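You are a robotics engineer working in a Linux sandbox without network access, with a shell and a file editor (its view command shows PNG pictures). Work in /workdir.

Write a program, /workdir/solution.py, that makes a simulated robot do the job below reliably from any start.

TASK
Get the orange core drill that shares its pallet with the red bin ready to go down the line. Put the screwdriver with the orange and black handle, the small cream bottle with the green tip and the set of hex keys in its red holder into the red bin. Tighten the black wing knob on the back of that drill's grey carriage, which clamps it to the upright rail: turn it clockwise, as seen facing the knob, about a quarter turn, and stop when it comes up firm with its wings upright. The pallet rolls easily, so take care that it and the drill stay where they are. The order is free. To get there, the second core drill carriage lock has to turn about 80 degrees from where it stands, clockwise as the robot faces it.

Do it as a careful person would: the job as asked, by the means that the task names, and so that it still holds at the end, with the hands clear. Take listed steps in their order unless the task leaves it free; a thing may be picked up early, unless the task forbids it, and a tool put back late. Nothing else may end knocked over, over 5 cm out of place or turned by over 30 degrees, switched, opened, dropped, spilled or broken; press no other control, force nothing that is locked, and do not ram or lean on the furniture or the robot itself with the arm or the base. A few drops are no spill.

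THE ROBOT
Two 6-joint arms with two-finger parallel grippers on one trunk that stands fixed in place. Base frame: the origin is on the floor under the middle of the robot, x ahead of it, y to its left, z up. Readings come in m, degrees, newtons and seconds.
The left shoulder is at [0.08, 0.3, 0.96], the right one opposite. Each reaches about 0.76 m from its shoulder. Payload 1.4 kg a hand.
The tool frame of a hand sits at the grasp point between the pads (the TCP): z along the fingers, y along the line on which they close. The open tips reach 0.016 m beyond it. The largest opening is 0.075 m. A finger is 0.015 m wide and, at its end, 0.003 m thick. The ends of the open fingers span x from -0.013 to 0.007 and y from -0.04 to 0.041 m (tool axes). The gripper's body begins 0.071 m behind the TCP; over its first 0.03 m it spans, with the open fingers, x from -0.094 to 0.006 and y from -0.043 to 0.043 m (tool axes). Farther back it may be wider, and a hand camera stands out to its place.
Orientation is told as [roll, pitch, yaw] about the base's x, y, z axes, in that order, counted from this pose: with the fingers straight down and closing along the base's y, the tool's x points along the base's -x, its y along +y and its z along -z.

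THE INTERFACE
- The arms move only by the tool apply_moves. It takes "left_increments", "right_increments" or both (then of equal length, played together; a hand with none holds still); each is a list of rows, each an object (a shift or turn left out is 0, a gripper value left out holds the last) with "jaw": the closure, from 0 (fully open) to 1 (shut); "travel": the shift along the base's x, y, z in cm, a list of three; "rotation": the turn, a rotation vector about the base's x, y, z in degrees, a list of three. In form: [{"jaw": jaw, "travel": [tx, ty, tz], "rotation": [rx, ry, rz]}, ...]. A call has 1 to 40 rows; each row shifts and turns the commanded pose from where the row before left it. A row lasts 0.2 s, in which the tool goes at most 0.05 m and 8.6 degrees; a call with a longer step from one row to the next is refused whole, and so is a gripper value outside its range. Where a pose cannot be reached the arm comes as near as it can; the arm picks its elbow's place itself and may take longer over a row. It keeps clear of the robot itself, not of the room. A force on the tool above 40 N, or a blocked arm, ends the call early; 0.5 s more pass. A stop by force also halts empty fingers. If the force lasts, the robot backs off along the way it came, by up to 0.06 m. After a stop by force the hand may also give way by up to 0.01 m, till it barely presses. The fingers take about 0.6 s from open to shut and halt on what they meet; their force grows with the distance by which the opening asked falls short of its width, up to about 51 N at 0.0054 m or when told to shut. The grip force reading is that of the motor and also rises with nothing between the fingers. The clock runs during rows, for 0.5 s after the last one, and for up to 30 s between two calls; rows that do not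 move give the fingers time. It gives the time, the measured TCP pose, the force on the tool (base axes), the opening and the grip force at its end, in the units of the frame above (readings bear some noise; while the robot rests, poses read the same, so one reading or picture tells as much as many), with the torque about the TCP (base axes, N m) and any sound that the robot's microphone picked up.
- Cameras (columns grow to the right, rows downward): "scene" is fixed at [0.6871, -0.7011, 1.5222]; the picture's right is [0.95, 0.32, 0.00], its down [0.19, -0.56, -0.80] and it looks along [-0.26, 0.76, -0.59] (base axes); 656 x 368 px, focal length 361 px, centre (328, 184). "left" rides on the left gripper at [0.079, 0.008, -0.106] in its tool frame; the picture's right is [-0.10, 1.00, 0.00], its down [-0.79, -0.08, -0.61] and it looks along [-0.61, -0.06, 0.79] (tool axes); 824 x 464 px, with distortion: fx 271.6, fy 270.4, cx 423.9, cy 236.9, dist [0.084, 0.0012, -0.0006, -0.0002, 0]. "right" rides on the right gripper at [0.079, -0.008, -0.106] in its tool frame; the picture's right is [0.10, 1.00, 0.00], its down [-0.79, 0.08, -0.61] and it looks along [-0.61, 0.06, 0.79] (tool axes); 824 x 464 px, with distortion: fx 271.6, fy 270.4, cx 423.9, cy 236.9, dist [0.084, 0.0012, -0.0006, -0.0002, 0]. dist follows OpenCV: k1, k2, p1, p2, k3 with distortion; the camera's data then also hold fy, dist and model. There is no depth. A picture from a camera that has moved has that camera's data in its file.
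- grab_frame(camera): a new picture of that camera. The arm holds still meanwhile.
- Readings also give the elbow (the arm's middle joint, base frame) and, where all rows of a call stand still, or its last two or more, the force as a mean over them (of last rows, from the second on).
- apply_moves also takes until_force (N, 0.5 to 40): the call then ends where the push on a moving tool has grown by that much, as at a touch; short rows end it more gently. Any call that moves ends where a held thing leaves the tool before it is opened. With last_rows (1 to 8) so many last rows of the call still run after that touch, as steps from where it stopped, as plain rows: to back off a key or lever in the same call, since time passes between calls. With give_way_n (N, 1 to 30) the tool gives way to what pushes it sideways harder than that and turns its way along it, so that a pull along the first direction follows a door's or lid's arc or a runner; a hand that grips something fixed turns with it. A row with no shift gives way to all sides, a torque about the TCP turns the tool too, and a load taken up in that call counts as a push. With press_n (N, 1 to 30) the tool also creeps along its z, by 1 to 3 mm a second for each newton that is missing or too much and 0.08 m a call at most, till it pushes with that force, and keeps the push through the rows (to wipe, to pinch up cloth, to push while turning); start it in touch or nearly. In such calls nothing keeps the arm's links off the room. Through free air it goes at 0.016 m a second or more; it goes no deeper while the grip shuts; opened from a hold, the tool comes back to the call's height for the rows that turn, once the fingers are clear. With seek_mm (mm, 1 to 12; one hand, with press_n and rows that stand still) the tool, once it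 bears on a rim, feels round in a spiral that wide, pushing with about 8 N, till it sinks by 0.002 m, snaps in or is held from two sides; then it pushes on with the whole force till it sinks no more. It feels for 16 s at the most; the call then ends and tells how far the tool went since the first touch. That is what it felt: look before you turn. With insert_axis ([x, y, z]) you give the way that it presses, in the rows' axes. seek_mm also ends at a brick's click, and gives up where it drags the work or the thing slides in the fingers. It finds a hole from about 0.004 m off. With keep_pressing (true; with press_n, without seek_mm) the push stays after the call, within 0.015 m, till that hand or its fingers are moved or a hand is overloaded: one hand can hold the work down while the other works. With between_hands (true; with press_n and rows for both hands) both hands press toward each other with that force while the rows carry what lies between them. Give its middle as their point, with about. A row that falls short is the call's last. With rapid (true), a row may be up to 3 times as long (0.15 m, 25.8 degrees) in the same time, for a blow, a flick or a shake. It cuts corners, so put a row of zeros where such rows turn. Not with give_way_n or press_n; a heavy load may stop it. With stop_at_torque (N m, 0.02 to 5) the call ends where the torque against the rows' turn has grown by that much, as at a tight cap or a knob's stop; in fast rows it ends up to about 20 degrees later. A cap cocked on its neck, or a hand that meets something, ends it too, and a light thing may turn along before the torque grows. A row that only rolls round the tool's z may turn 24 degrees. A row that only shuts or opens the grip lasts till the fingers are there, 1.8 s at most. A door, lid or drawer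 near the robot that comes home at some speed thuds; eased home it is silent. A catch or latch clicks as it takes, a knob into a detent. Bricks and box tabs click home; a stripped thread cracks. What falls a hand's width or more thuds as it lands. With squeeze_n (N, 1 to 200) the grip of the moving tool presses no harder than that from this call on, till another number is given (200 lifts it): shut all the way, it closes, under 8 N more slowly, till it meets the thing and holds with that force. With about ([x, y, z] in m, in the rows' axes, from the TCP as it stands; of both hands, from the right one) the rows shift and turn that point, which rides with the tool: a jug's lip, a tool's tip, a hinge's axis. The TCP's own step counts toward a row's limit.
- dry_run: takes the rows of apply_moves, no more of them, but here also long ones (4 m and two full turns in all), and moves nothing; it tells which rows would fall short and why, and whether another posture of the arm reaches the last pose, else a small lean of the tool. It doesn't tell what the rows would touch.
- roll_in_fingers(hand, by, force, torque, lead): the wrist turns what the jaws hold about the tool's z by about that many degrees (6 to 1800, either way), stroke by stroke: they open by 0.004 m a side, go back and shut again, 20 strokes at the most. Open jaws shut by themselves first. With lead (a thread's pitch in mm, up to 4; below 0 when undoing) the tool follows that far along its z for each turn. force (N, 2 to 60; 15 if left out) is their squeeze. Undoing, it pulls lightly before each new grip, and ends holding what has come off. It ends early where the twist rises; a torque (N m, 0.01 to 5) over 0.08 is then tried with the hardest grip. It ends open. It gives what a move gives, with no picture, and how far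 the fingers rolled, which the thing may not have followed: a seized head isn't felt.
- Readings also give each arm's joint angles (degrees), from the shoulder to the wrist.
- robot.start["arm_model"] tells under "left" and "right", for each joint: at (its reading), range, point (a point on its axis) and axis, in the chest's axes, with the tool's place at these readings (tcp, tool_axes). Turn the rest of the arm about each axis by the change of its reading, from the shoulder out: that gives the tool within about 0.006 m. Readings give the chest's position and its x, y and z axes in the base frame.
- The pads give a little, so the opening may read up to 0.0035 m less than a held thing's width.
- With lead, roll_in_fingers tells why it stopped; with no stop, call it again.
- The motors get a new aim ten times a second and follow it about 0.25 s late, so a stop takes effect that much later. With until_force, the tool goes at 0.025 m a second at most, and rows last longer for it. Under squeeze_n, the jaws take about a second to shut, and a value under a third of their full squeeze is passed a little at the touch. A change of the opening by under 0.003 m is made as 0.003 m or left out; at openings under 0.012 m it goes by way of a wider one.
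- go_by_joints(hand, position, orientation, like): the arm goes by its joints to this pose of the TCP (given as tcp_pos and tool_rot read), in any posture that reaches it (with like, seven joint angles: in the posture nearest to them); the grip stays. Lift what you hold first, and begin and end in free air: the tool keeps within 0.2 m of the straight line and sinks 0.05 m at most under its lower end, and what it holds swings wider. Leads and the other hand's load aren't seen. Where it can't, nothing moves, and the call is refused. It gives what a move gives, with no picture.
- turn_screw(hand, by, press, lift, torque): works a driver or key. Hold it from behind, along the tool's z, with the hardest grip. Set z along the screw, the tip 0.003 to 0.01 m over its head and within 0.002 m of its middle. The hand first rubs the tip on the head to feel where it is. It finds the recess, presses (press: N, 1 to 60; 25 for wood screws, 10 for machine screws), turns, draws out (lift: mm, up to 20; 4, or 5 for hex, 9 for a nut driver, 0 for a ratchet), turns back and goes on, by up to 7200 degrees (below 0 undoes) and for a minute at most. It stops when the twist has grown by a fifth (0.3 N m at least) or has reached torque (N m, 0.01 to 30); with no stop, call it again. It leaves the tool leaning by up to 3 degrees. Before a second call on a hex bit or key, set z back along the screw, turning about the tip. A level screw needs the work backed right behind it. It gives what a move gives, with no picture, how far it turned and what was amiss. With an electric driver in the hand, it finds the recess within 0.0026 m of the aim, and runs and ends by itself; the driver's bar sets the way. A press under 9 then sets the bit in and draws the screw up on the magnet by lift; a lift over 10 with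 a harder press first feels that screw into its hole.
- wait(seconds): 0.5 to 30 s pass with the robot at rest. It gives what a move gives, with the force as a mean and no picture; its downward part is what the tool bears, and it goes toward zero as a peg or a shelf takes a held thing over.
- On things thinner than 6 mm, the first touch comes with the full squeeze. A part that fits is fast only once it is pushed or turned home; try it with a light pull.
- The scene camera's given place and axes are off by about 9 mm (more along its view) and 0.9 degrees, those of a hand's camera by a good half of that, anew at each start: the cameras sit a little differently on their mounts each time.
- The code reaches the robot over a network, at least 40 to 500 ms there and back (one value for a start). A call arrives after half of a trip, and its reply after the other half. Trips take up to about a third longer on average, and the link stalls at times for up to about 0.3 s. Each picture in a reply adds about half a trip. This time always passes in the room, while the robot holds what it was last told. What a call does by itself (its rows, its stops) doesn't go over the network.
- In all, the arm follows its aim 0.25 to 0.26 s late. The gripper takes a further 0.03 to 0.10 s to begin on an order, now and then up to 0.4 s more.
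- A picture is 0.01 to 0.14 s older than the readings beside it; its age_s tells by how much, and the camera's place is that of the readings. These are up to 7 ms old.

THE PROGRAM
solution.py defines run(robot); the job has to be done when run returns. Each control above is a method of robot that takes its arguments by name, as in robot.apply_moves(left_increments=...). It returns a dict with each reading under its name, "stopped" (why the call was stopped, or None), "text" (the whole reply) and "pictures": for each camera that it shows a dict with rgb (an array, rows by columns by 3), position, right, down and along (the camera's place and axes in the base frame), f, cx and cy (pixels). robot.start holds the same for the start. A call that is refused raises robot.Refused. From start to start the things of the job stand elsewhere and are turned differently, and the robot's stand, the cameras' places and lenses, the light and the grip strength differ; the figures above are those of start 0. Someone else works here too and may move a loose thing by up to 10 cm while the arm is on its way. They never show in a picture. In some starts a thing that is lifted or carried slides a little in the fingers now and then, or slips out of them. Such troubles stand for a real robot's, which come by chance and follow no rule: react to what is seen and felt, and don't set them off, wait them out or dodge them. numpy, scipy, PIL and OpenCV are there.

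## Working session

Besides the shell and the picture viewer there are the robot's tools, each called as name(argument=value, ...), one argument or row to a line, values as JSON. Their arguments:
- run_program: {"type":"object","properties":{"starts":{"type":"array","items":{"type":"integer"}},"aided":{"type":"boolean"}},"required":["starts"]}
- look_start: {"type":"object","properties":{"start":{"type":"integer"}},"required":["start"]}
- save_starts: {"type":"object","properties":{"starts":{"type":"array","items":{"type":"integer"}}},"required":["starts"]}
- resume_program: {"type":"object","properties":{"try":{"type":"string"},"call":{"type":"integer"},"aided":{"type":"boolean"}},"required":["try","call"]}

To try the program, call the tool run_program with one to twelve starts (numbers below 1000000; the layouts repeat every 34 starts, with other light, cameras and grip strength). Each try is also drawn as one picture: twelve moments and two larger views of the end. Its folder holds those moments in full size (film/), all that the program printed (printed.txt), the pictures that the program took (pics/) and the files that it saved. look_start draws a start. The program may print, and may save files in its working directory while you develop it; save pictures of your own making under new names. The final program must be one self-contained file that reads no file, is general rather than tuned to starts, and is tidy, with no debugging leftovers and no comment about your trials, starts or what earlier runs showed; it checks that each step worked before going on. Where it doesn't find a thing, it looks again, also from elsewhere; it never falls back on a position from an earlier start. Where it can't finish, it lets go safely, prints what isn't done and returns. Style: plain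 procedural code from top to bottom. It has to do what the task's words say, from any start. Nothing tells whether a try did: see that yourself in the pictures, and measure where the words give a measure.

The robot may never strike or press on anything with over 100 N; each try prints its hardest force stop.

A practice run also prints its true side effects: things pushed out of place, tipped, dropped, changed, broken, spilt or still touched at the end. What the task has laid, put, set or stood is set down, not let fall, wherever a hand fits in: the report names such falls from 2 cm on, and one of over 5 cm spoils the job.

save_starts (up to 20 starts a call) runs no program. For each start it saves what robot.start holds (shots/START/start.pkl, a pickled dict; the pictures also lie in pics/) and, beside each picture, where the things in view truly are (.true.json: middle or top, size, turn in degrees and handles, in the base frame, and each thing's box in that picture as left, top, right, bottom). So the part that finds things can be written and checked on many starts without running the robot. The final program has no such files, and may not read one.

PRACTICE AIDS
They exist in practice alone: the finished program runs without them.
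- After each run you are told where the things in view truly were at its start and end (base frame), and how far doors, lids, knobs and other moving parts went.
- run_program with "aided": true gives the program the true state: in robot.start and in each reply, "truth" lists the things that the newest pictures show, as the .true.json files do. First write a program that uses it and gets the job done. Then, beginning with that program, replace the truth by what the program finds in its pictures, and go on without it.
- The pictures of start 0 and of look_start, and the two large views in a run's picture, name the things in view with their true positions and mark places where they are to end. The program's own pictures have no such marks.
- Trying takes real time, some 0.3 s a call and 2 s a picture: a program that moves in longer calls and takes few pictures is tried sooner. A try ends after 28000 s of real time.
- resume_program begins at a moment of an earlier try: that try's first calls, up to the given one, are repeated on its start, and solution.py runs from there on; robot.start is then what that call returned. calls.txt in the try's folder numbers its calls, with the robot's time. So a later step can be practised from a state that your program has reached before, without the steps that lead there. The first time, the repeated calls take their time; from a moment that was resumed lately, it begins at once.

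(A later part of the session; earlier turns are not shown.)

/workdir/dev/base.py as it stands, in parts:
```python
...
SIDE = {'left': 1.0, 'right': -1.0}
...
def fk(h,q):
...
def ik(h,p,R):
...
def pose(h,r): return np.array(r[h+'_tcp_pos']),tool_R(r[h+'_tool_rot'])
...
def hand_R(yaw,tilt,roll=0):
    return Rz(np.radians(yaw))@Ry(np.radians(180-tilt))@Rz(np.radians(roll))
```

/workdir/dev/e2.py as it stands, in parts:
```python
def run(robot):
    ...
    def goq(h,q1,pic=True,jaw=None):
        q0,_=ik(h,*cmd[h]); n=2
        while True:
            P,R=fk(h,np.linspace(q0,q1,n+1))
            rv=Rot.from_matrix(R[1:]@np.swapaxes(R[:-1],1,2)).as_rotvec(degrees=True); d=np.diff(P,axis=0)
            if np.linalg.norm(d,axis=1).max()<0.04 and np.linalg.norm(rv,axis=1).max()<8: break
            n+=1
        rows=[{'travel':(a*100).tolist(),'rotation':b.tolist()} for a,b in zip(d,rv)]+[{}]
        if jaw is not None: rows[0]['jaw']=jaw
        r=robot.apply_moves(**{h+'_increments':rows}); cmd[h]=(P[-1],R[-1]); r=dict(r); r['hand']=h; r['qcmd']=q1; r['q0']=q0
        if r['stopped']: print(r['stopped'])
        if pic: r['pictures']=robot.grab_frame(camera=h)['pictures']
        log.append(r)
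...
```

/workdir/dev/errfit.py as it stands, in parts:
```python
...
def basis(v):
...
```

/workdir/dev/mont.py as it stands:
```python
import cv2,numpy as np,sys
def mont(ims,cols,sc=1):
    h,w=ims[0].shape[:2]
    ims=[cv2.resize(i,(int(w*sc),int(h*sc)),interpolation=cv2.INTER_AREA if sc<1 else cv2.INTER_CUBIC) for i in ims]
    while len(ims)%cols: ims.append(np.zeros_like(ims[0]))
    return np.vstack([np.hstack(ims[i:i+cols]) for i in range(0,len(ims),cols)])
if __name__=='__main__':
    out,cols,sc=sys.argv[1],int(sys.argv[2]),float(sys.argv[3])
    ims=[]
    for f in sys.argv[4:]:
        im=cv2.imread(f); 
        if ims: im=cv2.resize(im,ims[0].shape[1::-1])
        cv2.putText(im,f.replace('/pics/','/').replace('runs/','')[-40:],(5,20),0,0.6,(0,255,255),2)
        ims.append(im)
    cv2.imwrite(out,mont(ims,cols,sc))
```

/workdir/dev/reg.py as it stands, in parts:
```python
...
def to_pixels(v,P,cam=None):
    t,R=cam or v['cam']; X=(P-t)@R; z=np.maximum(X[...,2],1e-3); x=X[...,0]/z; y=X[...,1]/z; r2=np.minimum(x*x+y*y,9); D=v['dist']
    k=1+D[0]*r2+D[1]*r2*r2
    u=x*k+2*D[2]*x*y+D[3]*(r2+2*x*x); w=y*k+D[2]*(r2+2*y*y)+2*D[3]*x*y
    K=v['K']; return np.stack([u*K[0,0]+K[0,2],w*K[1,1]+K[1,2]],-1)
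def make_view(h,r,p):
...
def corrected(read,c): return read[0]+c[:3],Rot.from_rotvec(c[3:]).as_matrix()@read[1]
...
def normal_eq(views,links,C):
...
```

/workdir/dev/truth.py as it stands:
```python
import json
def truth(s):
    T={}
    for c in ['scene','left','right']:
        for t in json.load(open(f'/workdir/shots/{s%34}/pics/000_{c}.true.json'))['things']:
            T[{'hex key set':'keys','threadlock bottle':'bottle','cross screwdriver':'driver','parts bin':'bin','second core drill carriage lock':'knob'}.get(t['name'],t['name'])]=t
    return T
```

```bash
cd /workdir; cat > dev/e3.py <<'E'
def run(robot):
    log=[]
    cmd={h:pose(h,robot.start) for h in SIDE}
    def send(h,Q,rest=0,**kw):
        P,R=fk(h,np.array(Q)); P=np.vstack([cmd[h][0],P]); R=np.concatenate([cmd[h][1][None],R])
        rv=Rot.from_matrix(R[1:]@np.swapaxes(R[:-1],1,2)).as_rotvec(degrees=True); d=np.diff(P,axis=0)
        rows=[{'travel':(a*100).tolist(),'rotation':b.tolist()} for a,b in zip(d,rv)]+[{}]*rest
        r=dict(robot.apply_moves(**{h+'_increments':rows},**kw)); cmd[h]=(P[-1],R[-1]); r['qcmd']=Q[-1]; r['q']=ik(h,*pose(h,r))[0]; r.pop('truth',None); log.append(r); return r
    h='left'; q0=ik(h,*cmd[h])[0]; q1=ik(h,np.array([0.55,0.25,0.88]),hand_R(-10,20,30))[0]
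    send(h,np.linspace(q0,q1,12)[1:]); sg=np.radians([1,1,-1,1,1,1.])
    for a in list(np.arange(0.4,3,0.4))+list(np.arange(2.4,-1.7,-0.4))+list(np.arange(-1.2,1.3,0.4)):
        send(h,[q1+a*sg])
    send(h,[q1+a*sg],rest=5)
    for k in (1,-1,1,-1):
        send(h,np.linspace(log[-1]['qcmd'],q1+5*k*sg,7)[1:])
    pickle.dump(log,open('log.pkl','wb'))
E
cat dev/base.py dev/e3.py > solution.py
```

```text
(no output)
```

run_program(
  starts=[15,17],
  aided=true,
)

```text
start 15: the program ran to its end; ended at 33 s after 31 calls; force stops 0; side effects: none; picture: runs/007_start15/film.png
truly, at the start (base frame, m): hex key set middle [0.57, -0.06, 0.734], turned 0.0 degrees; parts bin middle [0.543, 0.076, 0.755], turned -109.0 degrees; threadlock bottle middle [0.575, -0.118, 0.782], turned -41.0 degrees; cross screwdriver middle [0.588, -0.296, 0.735], turned 104.0 degrees; second core drill carriage lock middle [0.704, -0.092, 1.094], turned to 90.0 degrees (shut 0.0, open 180.0)
truly, at the end (base frame, m): hex key set middle [0.57, -0.06, 0.734], turned 0.0 degrees; parts bin middle [0.543, 0.076, 0.755], turned -109.0 degrees; threadlock bottle middle [0.575, -0.118, 0.782], turned -41.0 degrees; cross screwdriver middle [0.588, -0.296, 0.735], turned 104.0 degrees; second core drill carriage lock middle [0.704, -0.092, 1.094], turned to 90.0 degrees (shut 0.0, open 180.0); conveyor roller middle [0.795, 0.185, 0.637], turned to -0.0 degrees (shut 0.0, open 360.0); conveyor roller middle [0.795, 0.312, 0.637], turned to -0.0 degrees (shut 0.0, open 360.0); conveyor roller middle [0.795, 0.06, 0.637], turned to -0.0 degrees (shut 0.0, open 360.0); core drill middle [0.82, -0.09, 1.13], turned 1.0 degrees; conveyor roller middle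 [0.795, 0.437, 0.637], turned to -0.0 degrees (shut 0.0, open 360.0)
truly, parts that move: second core drill carriage lock turns from 0 (shut) to 180 (open) degrees: 90 at the start, 90 to 90 on the way, 90 at the end; conveyor roller turns from 0 (shut) to 360 (open) degrees: -0 at the start, -0 to -0 on the way, -0 at the end; conveyor roller turns from 0 (shut) to 360 (open) degrees: -0 at the start, -0 to -0 on the way, -0 at the end; conveyor roller turns from 0 (shut) to 360 (open) degrees: -0 at the start, -0 to -0 on the way, -0 at the end; conveyor roller turns from 0 (shut) to 360 (open) degrees: -0 at the start, -0 to -0 on the way, -0 at the end; third pallet turntable turns from 0 (shut) to 360 (open) degrees: -0 at the start, -0 to -0 on the way, -0 at the end; conveyor roller turns from 0 (shut) to 360 (open) degrees: -0 at the start, -0 to -0 on the way, -0 at the end

start 17: the program ran to its end; ended at 36 s after 31 calls; force stops 0; side effects: none; picture: runs/007_start17/film.png
truly, at the start (base frame, m): hex key set middle [0.603, -0.066, 0.734], turned -3.0 degrees; parts bin middle [0.657, 0.088, 0.755], turned 88.0 degrees; threadlock bottle middle [0.473, -0.123, 0.782], turned -73.0 degrees; cross screwdriver middle [0.55, -0.338, 0.735], turned -8.0 degrees; second core drill carriage lock middle [0.704, -0.092, 1.094], turned to 90.0 degrees (shut 0.0, open 180.0)
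truly, at the end (base frame, m): hex key set middle [0.603, -0.066, 0.734], turned -3.0 degrees; parts bin middle [0.657, 0.088, 0.755], turned 88.0 degrees; threadlock bottle middle [0.473, -0.123, 0.782], turned -73.0 degrees; cross screwdriver middle [0.55, -0.338, 0.735], turned -8.0 degrees; second core drill carriage lock middle [0.704, -0.092, 1.094], turned to 90.0 degrees (shut 0.0, open 180.0); conveyor roller middle [0.795, 0.185, 0.637], turned to -0.0 degrees (shut 0.0, open 360.0); conveyor roller middle [0.795, 0.312, 0.637], turned to -0.0 degrees (shut 0.0, open 360.0); conveyor roller middle [0.795, 0.06, 0.637], turned to -0.0 degrees (shut 0.0, open 360.0); core drill middle [0.82, -0.09, 1.13], turned 1.0 degrees; conveyor roller middle [0.795, 0.437, 0.637], turned to -0.0 degrees (shut 0.0, open 360.0); core drill middle [0.85, 0.565, 1.13], turned -2.0 degrees
truly, parts that move: second core drill carriage lock turns from 0 (shut) to 180 (open) degrees: 90 at the start, 90 to 90 on the way, 90 at the end; conveyor roller turns from 0 (shut) to 360 (open) degrees: -0 at the start, -0 to -0 on the way, -0 at the end; conveyor roller turns from 0 (shut) to 360 (open) degrees: -0 at the start, -0 to -0 on the way, -0 at the end; conveyor roller turns from 0 (shut) to 360 (open) degrees: -0 at the start, -0 to -0 on the way, -0 at the end; conveyor roller turns from 0 (shut) to 360 (open) degrees: -0 at the start, -0 to -0 on the way, -0 at the end; third pallet turntable turns from 0 (shut) to 360 (open) degrees: -0 at the start, -0 to -0 on the way, -0 at the end; conveyor roller turns from 0 (shut) to 360 (open) degrees: -0 at the start, -0 to -0 on the way, -0 at the end
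```

```bash
cd /workdir; cat > dev/t.py <<'E'
import sys,glob; sys.path.insert(0,'dev')
from reg import *
np.set_printoptions(precision=2,suppress=True,linewidth=170)
A,B=[pickle.load(open(sorted(glob.glob(f'runs/*_start{s}/log.pkl'))[-1],'rb')) for s in (15,17)]
sg=np.radians([1,1,-1,1,1,1.]); q1=A[0]['qcmd']
for a,b in zip(A,B): print('%5.1f'%((a['qcmd']-q1)/sg)[0],(a['q']-a['qcmd'])/sg,(b['q']-b['qcmd'])/sg,a['left_ft_force'])
E
OMP_NUM_THREADS=1 python3 dev/t.py
```

```text
  0.0 [ 0.37 -1.15 -1.28 -0.41 -0.   -0.24] [ 0.17 -0.45 -0.31  0.07 -0.35 -0.47] [-9.4, 2.3, -1.0]
  0.4 [ 0.05 -1.15 -1.35 -0.69 -0.29 -0.64] [ 0.02 -0.71 -0.53 -0.3  -0.09 -0.1 ] [-6.2, 0.6, -1.0]
  0.8 [-0.23 -0.72 -0.48 -0.14  0.06 -0.03] [-0.25 -0.56 -0.27 -0.09 -0.37 -0.21] [-10.5, 1.5, -2.0]
  1.2 [-0.37 -0.95 -0.73 -0.48 -0.34 -0.26] [-0.32 -0.76 -0.38 -0.42 -0.59 -0.5 ] [3.7, -1.2, 1.5]
  1.6 [-0.23 -1.09 -0.91 -0.64 -0.24 -0.43] [-0.26 -0.85 -0.66 -0.51 -0.4  -0.33] [-3.1, -0.1, 0.2]
  2.0 [-0.26 -0.63  0.01  0.07 -0.35 -0.09] [-0.25 -0.64 -0.36 -0.3  -0.54 -0.65] [-7.6, 0.0, -0.2]
  2.4 [-0.26 -0.77 -0.07 -0.04 -0.36 -0.29] [-0.21 -0.53 -0.07 -0.01 -0.38 -0.49] [-4.4, -0.1, 0.4]
  2.8 [-0.38 -1.06 -0.42 -0.39 -0.27 -0.15] [-0.21 -0.62 -0.26 -0.04 -0.32 -0.36] [-3.1, 0.3, 1.1]
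  2.4 [-0.12 -0.56  0.14  0.1  -0.02  0.23] [ 0.01 -0.26  0.16  0.08 -0.05  0.01] [-4.3, 0.7, -0.2]
  2.0 [ 0.15 -0.33  0.31  0.17  0.05  0.19] [0.21 0.14 0.34 0.34 0.26 0.33] [4.0, -0.5, 0.8]
  1.6 [0.42 0.12 0.49 0.3  0.44 0.56] [0.28 0.55 0.4  0.28 0.19 0.23] [3.1, 0.7, 0.6]
  1.2 [0.27 0.51 0.26 0.15 0.35 0.09] [0.25 0.79 0.23 0.1  0.27 0.42] [-1.6, 0.4, -0.6]
  0.8 [0.22 0.92 0.66 0.32 0.33 0.25] [0.18 1.17 0.68 0.48 0.19 0.28] [5.9, -0.3, 1.0]
  0.4 [0.15 1.   0.43 0.41 0.19 0.14] [ 0.2   0.84  0.   -0.01  0.17  0.17] [5.1, -0.3, -1.3]
  0.0 [ 0.31  0.79 -0.07  0.05  0.39  0.44] [0.4  1.08 0.42 0.39 0.42 0.45] [1.5, 1.5, -1.3]
 -0.4 [0.34 0.84 0.13 0.08 0.34 0.25] [0.17 1.04 0.25 0.16 0.21 0.22] [7.3, -0.3, 0.3]
 -0.8 [0.43 1.2  0.31 0.34 0.68 0.26] [0.32 1.3  0.65 0.62 0.54 0.27] [1.0, 0.7, -1.7]
 -1.2 [0.33 1.09 0.42 0.32 0.7  0.4 ] [0.34 1.1  0.65 0.49 0.59 0.31] [9.4, -0.8, -0.2]
 -1.6 [0.24 1.04 0.31 0.16 0.29 0.32] [0.27 0.82 0.13 0.12 0.32 0.24] [-1.7, 1.1, -1.1]
 -1.2 [ 0.02  0.63 -0.16 -0.32  0.06 -0.02] [ 0.    0.46 -0.25 -0.16 -0.03 -0.11] [4.1, -1.0, -0.6]
 -0.8 [-0.2   0.21 -0.48 -0.39 -0.1  -0.32] [-0.25  0.07 -0.37 -0.06 -0.43 -0.43] [-3.3, 0.0, -1.2]
 -0.4 [-0.41 -0.15 -0.48 -0.35 -0.49 -0.53] [-0.2  -0.4  -0.68 -0.41 -0.19 -0.28] [-3.9, -0.9, -0.6]
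  0.0 [-0.24 -0.45 -0.01  0.01 -0.23 -0.16] [-0.17 -0.6  -0.41 -0.14 -0.07 -0.18] [3.2, -1.5, -0.2]
  0.4 [-0.23 -0.62 -0.11  0.03 -0.21 -0.43] [-0.22 -0.94 -0.74 -0.52 -0.38 -0.34] [-7.6, -0.1, -0.7]
  0.8 [-0.17 -0.81 -0.52 -0.37 -0.01 -0.11] [-0.18 -0.85 -0.62 -0.32 -0.24 -0.18] [-2.0, 0.1, 0.7]
  1.2 [-0.3  -0.55 -0.23 -0.03 -0.37 -0.32] [-0.24 -0.56 -0.16 -0.03 -0.39 -0.57] [-7.1, 0.2, -1.2]
  1.2 [-0.29 -0.52 -0.17  0.01 -0.37 -0.32] [-0.2  -0.63 -0.27 -0.15 -0.33 -0.55] [-6.6, 0.0, -0.8]
  5.0 [-0.36 -0.66 -0.33 -0.23 -0.43 -0.28] [-0.21 -0.62 -0.37 -0.2  -0.28 -0.32] [-1.1, 0.1, -0.5]
 -5.0 [ 0.31  0.75 -0.09  0.02  0.41  0.38] [0.18 1.03 0.49 0.62 0.4  0.5 ] [12.0, -2.2, 0.3]
  5.0 [-0.36 -0.97 -0.94 -0.9  -0.44 -0.44] [-0.28 -1.02 -0.89 -0.59 -0.51 -0.52] [-11.0, -0.9, -1.1]
 -5.0 [0.23 1.24 0.53 0.49 0.48 0.15] [0.22 1.23 1.01 0.91 0.47 0.33] [-0.7, 1.6, -1.2]
```

```bash
cd /workdir; cat > dev/t.py <<'E'
import sys; sys.path.insert(0,'dev')
from reg import *
from mont import mont
log=pickle.load(open('runs/005_start0/log.pkl','rb')); V=[]; last=None
for r in log:
    if 'time_s' in r: last=r
    for c,p in r.get('pictures',{}).items():
        if r is not log[0] and c!='scene': V.append(make_view(c,last,p))
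def rect(v,o,ea,eb,ra,rb,res,tick):
    a,b=np.meshgrid(np.arange(*ra,res),np.arange(*rb,res))
    uv=to_pixels(v,o+a[...,None]*np.array(ea)/1000+b[...,None]*np.array(eb)/1000).astype(np.float32)
    im=cv2.remap((255*(v['rgb'][...,::-1]/255.)**0.7).astype(np.uint8),uv,None,cv2.INTER_CUBIC)
    for x in range(ra[0],ra[1],tick): X=int((x-ra[0])/res); cv2.line(im,(X,0),(X,6),(0,255,255)); cv2.putText(im,str(x),(X-10,18),0,.35,(0,255,255))
    for x in range(rb[0],rb[1],tick): X=int((x-rb[0])/res); cv2.line(im,(0,X),(6,X),(0,255,255)); cv2.putText(im,str(x),(8,X+4),0,.35,(0,255,255))
    return im
k=np.array([0.654,0.008,1.094])
ims=[rect(V[6],k,[0,-1,0],[0,0,-1],(-50,50),(-50,50),.25,10),rect(V[4],k,[0,-1,0],[0,0,-1],(-50,50),(-50,50),.25,10),rect(V[7],k,[1,0,0],[0,0,-1],(-50,50),(-50,50),.25,10),rect(V[4],k,[-0,-1,0],[-1,0,0],(-50,50),(-50,50),.25,10)]
ims+=[rect(V[6],k+[.018,0,0],[0,-1,0],[0,0,-1],(-140,140),(-140,140),.7,20),rect(V[3],k+[.018,0,0],[0,-1,0],[0,0,-1],(-260,260),(-120,400),1.3,40)]
views,links,C=pickle.load(open('out/ba2.pkl','rb')); k=np.array([0.704,-0.042,0.72])
ims+=[rect(views[1],k,[0,-1,0],[-1,0,0],(-140,140),(-240,40),.7,20),rect(views[-1],k+[0,.03,.374],[-1,0,0],[0,0,-1],(-440,80),(-120,400),1.3,40)]
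cv2.imwrite('out/m.png',mont([i[:400,:400] for i in ims],4))
E
OMP_NUM_THREADS=1 python3 dev/t.py
```

```text
(no output)
```

View /workdir/out/m.png

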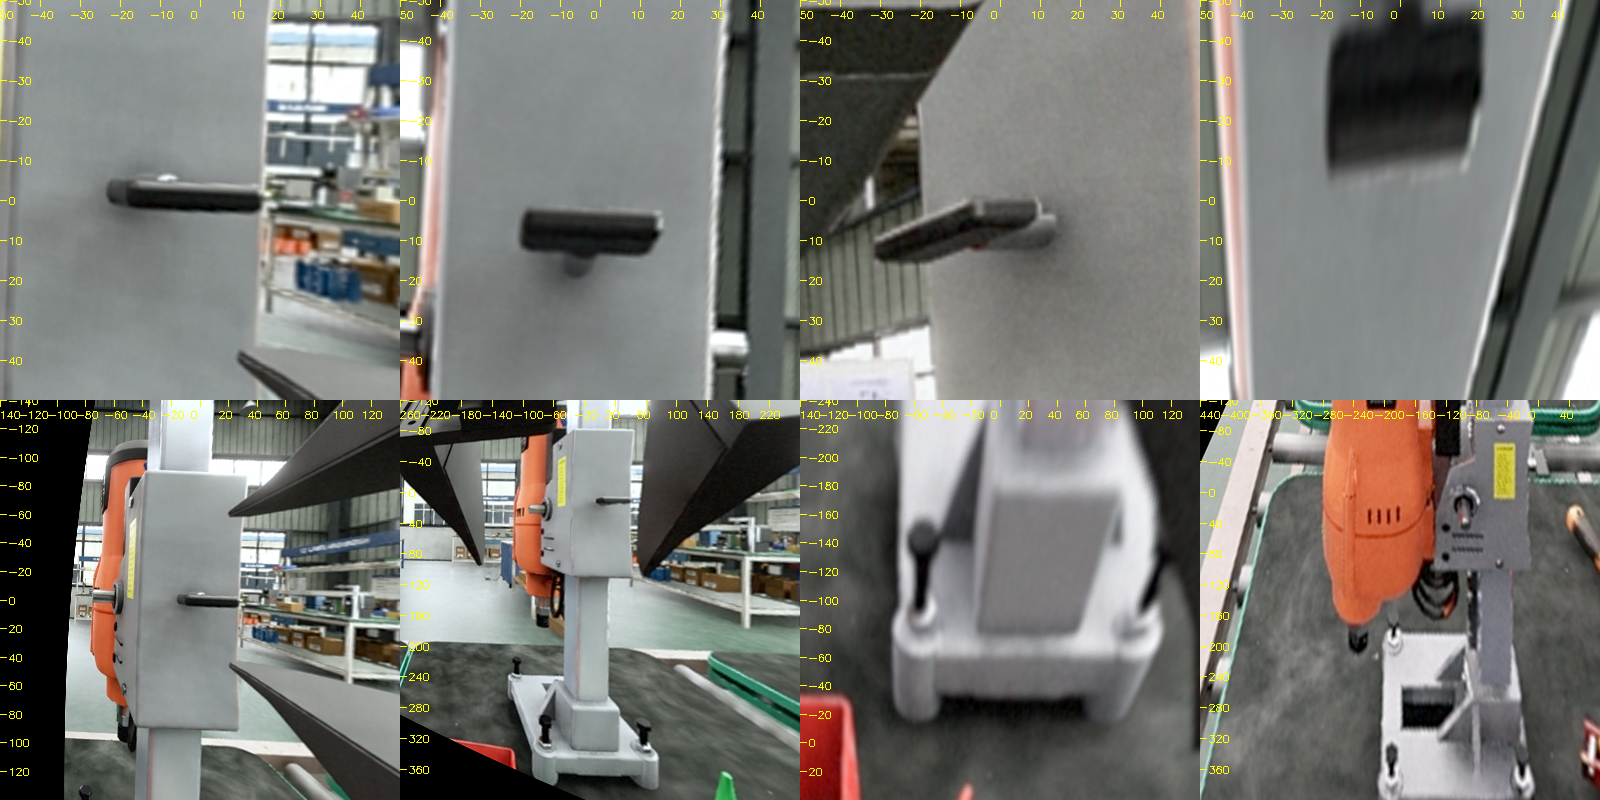

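```bash
cd /workdir
cat > dev/t.py <<'E'
import sys; sys.path.insert(0,'dev')
from reg import *
from errfit import basis
np.set_printoptions(precision=1,suppress=True,linewidth=170)
d=np.radians
hp={'mt':.004,'mr':d(.45),'off0':d(.5),'off1':d(.6),'off2':d(.5),'off3':d(2.3),'off4':d(2),'off5':d(2.3),'grav1':d(.2),'grav2':d(.2),'grav3':d(.3),'gsignb':d(.23),'baserot':d(.7),'shift':.006}
rng=np.random.default_rng(0)
for s in (2,10,12):
    views,links,C=pickle.load(open(f'out/ba{s}.pkl','rb')); views=views[:-1]; n=len(views); C=C[:-1]; links={k:l for k,l in links.items() if max(k)<n}
    G=[]
    for v in views:
        B=basis(v)[0]; g=np.hstack([B[k]*sg for k,sg in hp.items()]); G.append(np.hstack([g,0*g] if v['hand']=='left' else [0*g,g]))
    G=np.vstack(G); m=G.shape[1]//2
    def solve(L):
        c=C.copy()
        for it in range(4):
            H,g,rs=normal_eq(views,L,c); H*=.2; g*=.2; A=G.T@H@G+np.eye(2*m); th=np.linalg.solve(A,G.T@(H@c.ravel()-g)); c=(G@th).reshape(n,6)
        return th,c,np.sqrt(np.diag(np.linalg.inv(A)))
    th,c,sd=solve(links); print(s,'mount',th[:3]*4,th[m:m+3]*4,sd[:3]*4,'res',np.percentile(normal_eq(views,links,c)[2]*1000,[50,90]))
    for h,i0 in(('left',6),('right',25)):
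        v=views[i0]; P,T=v['tool']; t=th[:6] if h=='left' else th[m:m+6]; cam=corrected(v['read'],np.r_[T@t[:3]*.004,T@t[3:]*d(.45)])
        uv=to_pixels(v,np.array([[.005,-.039,.016],[.005,.039,.016]])@T.T+P,cam)
        A=np.array([views[i]['rgb'] for i in range(i0,i0+12)]).mean(0).mean(2); e=np.hypot(cv2.Sobel(A,-1,1,0),cv2.Sobel(A,-1,0,1))
        crop=cv2.resize(np.clip(A[180:240,310:530]*2,0,255).astype(np.uint8),None,fx=4,fy=4,interpolation=cv2.INTER_CUBIC)
        for u in uv: cv2.circle(crop,(int((u[0]-309.5)*4),int((u[1]-179.5)*4)),3,255,-1)
        globals().setdefault('ims',[]).append(crop)
    for k in (4,6,9):
        E=[];M=[]
        for rep in range(6):
            sub=set(rng.choice(19,k,False))|set(19+rng.choice(19,k,False))
            t2,c2,sd=solve({a:l for a,l in links.items() if set(a)<=sub})
            E.append(np.percentile(normal_eq(views,links,c2)[2]*1000,[50,90])); M+=[(t2-th)[:3]*4,(t2-th)[m:m+3]*4]
        print('  ',k,np.mean(E,0),np.sqrt(np.mean(np.square(M),0)))
from mont import mont
cv2.imwrite('out/m.png',mont(ims,2,0.75))
E
OMP_NUM_THREADS=1 python3 dev/t.py
```

```text
2 mount [ 3.8  5.5 -1.3] [ 0.2 -2.  -3.9] [0.2 0.9 0.6] res [1.7 3.5]
   4 [3.6 8.2] [1.8 1.4 3.1]
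   6 [2.9 6.1] [1.8 1.1 4. ]
   9 [2.2 4.8] [1.6 0.9 3. ]
10 mount [ 2.2  4.  -1.7] [-6.2 -3.7 -0.5] [0.2 0.9 0.6] res [1.6 3.3]
   4 [2.9 6.2] [1.6 1.6 2.3]
   6 [2.4 5.4] [1.7 1.2 3.6]
   9 [2.  4.3] [1.5 0.5 3.1]
12 mount [  2.1   1.4 -10.4] [ 0.2  0.3 -3.1] [0.3 1.  0.9] res [ 1.8 11.9]
   4 [ 7.2 27.3] [3.1 5.2 6.2]
   6 [ 5.2 22.3] [3.  3.2 5.6]
   9 [ 2.4 13. ] [1.3 1.  1.7]
```

View /workdir/out/m.png

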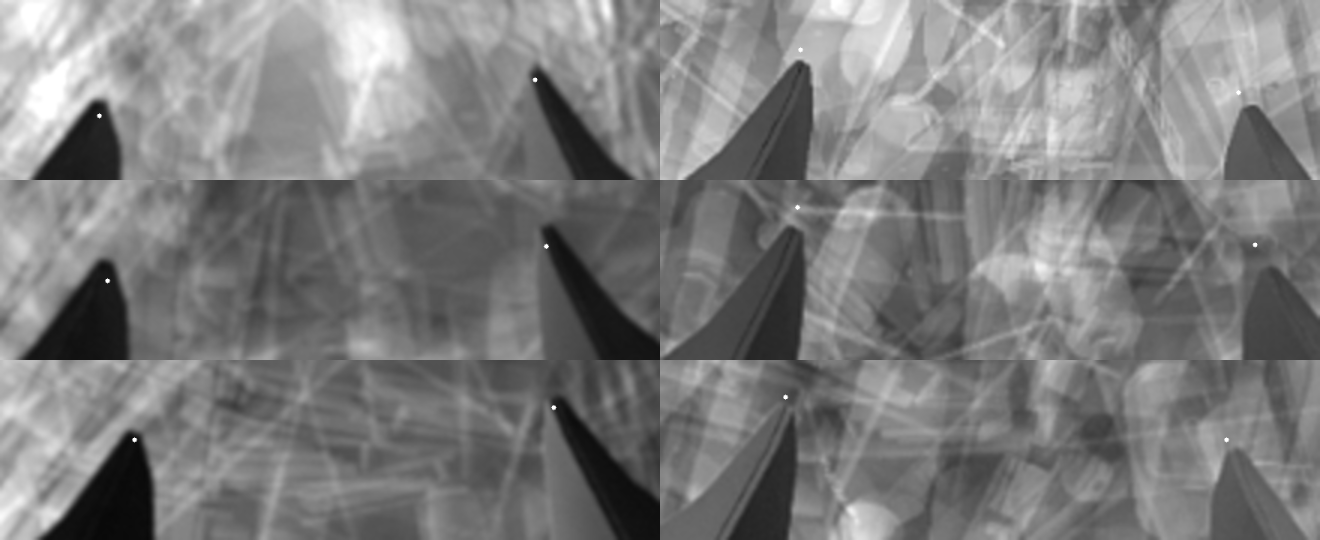

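```bash
cd /workdir; cat > dev/t2.py <<'E'
import sys; sys.path.insert(0,'dev')
from reg import *
from errfit import basis
np.set_printoptions(precision=1,suppress=True,linewidth=170)
d=np.radians
SG=np.r_[d([.5,.6,.5,2.3,2,2.3]),[.004]*3,[d(.45)]*3,[.006]*3,[d(.7)]*3,d([.02,.02,.3,.3,.3]),d([.2]*3)]
def cam_of(v,th,eps):
    h=v['hand']; tau=v['tau']; th=th*SG
    q=v['qq']+th[:6]+np.r_[0,th[18:23]*tau[1:]]+np.r_[0,0,0,th[23:26]*np.tanh(tau[3:]/0.1)]+eps*d(EPS)
    P,T=fk(h,q); B=Rot.from_rotvec(th[15:18]).as_matrix(); c=np.array([.5,0,.72]); P=B@(P-c)+c+th[12:15]; T=B@T
    return P+T@(v['mount'][0]+th[6:9]),T@Rot.from_rotvec(th[9:12]).as_matrix()@v['mount'][1]
def delta(a,b): return np.r_[a[0]-b[0],Rot.from_matrix(a[1]@b[1].T).as_rotvec()]
EPS=np.array([.15]*6)
for s in (2,10,12):
    views,links,C=pickle.load(open(f'out/ba{s}.pkl','rb')); views=views[:-1]; n=len(views); links={k:l for k,l in links.items() if max(k)<n}
    M={h:next((v['tool'][1].T@(v['read'][0]-v['tool'][0]),v['tool'][1].T@v['read'][1]) for v in views if v['hand']==h) for h in SIDE}
    for v in views:
        v['tau']=basis(v)[2]; v['mount']=m=M[v['hand']]; T=v['read'][1]@m[1].T; v['qq']=ik(v['hand'],v['read'][0]-T@m[0],T)[0]
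    k=len(SG); x=np.zeros(2*k+6*n)
    for it in range(10):
        G=np.zeros((6*n,len(x))); c=np.zeros((n,6))
        for i,v in enumerate(views):
            idx=np.r_[np.arange(k)+k*(v['hand']=='right'),2*k+6*i+np.arange(6)]; y=x[idx]; c0=cam_of(v,y[:k],y[k:]); c[i]=delta(c0,v['read']); v['cam']=c0
            if it%3==0: v['J']=np.array([delta(cam_of(v,(y+e)[:k],(y+e)[k:]),c0)/0.01 for e in np.eye(len(y))*0.01]).T
            G[6*i:6*i+6,idx]=v['J']
        H,g,rs=normal_eq(views,links,c); x-=np.linalg.solve(G.T@H@G*.2+np.eye(len(x)),G.T@g*.2+x)
    print(s,np.percentile(rs*1000,[50,90,99]))
    for o in(0,k):
        t=x[o:o+k]*SG; print('  off',np.degrees(t[:6]),'mt',t[6:9]*1000,'mr',np.degrees(t[9:12]),'shift',t[12:15]*1000,np.degrees(t[15:18]),'sag*10',np.degrees(t[18:23])*10,'bl*10',np.degrees(t[23:])*10)
    E=x[2*k:].reshape(n,6)*EPS; print('  eps rms*100',E.std(0)*100,'max',np.abs(E).max(0)*100)
    if s==12:
        for i,v in enumerate(views):
            if np.abs(E[i]).max()>.22: print('   ',i,E[i]*100,v['tau'],np.degrees(v['qcmd']-v['q0']).round(),sum(len(l[0]) for a,l in links.items() if i in a))
E
OMP_NUM_THREADS=1 python3 dev/t2.py
```

```text
2 [0.8 1.8 2.9]
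  off [-0.   0.9  0.  -0.3  0.4 -0.9] mt [ 2.5  5.9 -4.5] mr [ 0.  -0.1 -0.2] shift [-3.8  0.7  7.5] [ 0.1 -1.   0.1] sag*10 [0.1 0.  0.  0.4 0. ] bl*10 [0.4 1.3 0.1]
  off [-0.2  0.2  0.6  1.2 -0.5 -3.5] mt [ 0.3 -1.6 -0.8] mr [ 0.7 -0.3 -0.1] shift [ 3.8 -0.7  3.1] [-0.1 -0.9 -0.1] sag*10 [0.1 0.1 1.  0.5 0.1] bl*10 [0.9 1.6 0.4]
  eps rms*100 [10.9  6.2  5.4  4.8  6.4  5.7] max [21.5 15.2 16.6  8.6 15.  15.7]
10 [0.8 1.8 3. ]
  off [ 0.4  0.6  0.4 -1.5  0.8  1.7] mt [ 0.4  3.7 -4.2] mr [ 0.3 -0.6 -0. ] shift [1.4 4.4 8.3] [ 0.5 -1.   0.2] sag*10 [ 0.1  0.  -0.2  0.5  0. ] bl*10 [-0.3  1.5  0.1]
  off [-0.3  0.1  0.  -2.5 -3.  -2.4] mt [-6.2 -4.1  3.2] mr [-0.4 -0.2  0. ] shift [-1.4 -4.4  0.2] [-0.4 -0.9 -0.2] sag*10 [ 0.2 -0.   1.1  0.3  0.1] bl*10 [0.7 1.  0.6]
  eps rms*100 [10.2  5.5  4.1  4.7  6.6  6.5] max [18.4 10.2  9.6 14.8 14.5 17.4]
12 [0.8 1.8 3. ]
  off [ 0.1  1.2  0.1  3.2 -0.1  0.6] mt [  2.4   0.9 -12.3] mr [ 0.5 -0.3  0. ] shift [1.3 0.4 8.1] [ 0.1 -1.   0. ] sag*10 [0.1 0.  1.9 0.4 0. ] bl*10 [0.7 1.1 0.2]
  off [ 0.  -0.2  0.   3.1 -0.3 -3.1] mt [-0.2  0.5 -2.1] mr [ 0.5 -0.8 -0.1] shift [-1.3 -0.4 -2. ] [ 0.  -0.5 -0. ] sag*10 [0.1 0.  0.3 0.3 0.1] bl*10 [0.3 0.9 0.3]
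  eps rms*100 [ 9.9  7.5 13.5  7.8  5.   4.5] max [27.  25.8 74.1 36.9 13.7 10.8]
    1 [-27.    0.2  21.2  19.3  -9.6   2.7] [ 0.  12.2  5.4  0.5 -0.1  0. ] [ 11.  11. -30.   6.  30.  66.] 1134
    2 [-22.1 -25.8 -74.1 -36.9  -0.5  -0.7] [ 0.   9.2  5.3  0.3 -0.   0. ] [  1. -28.  38.  -1. -13.  -4.] 986
```

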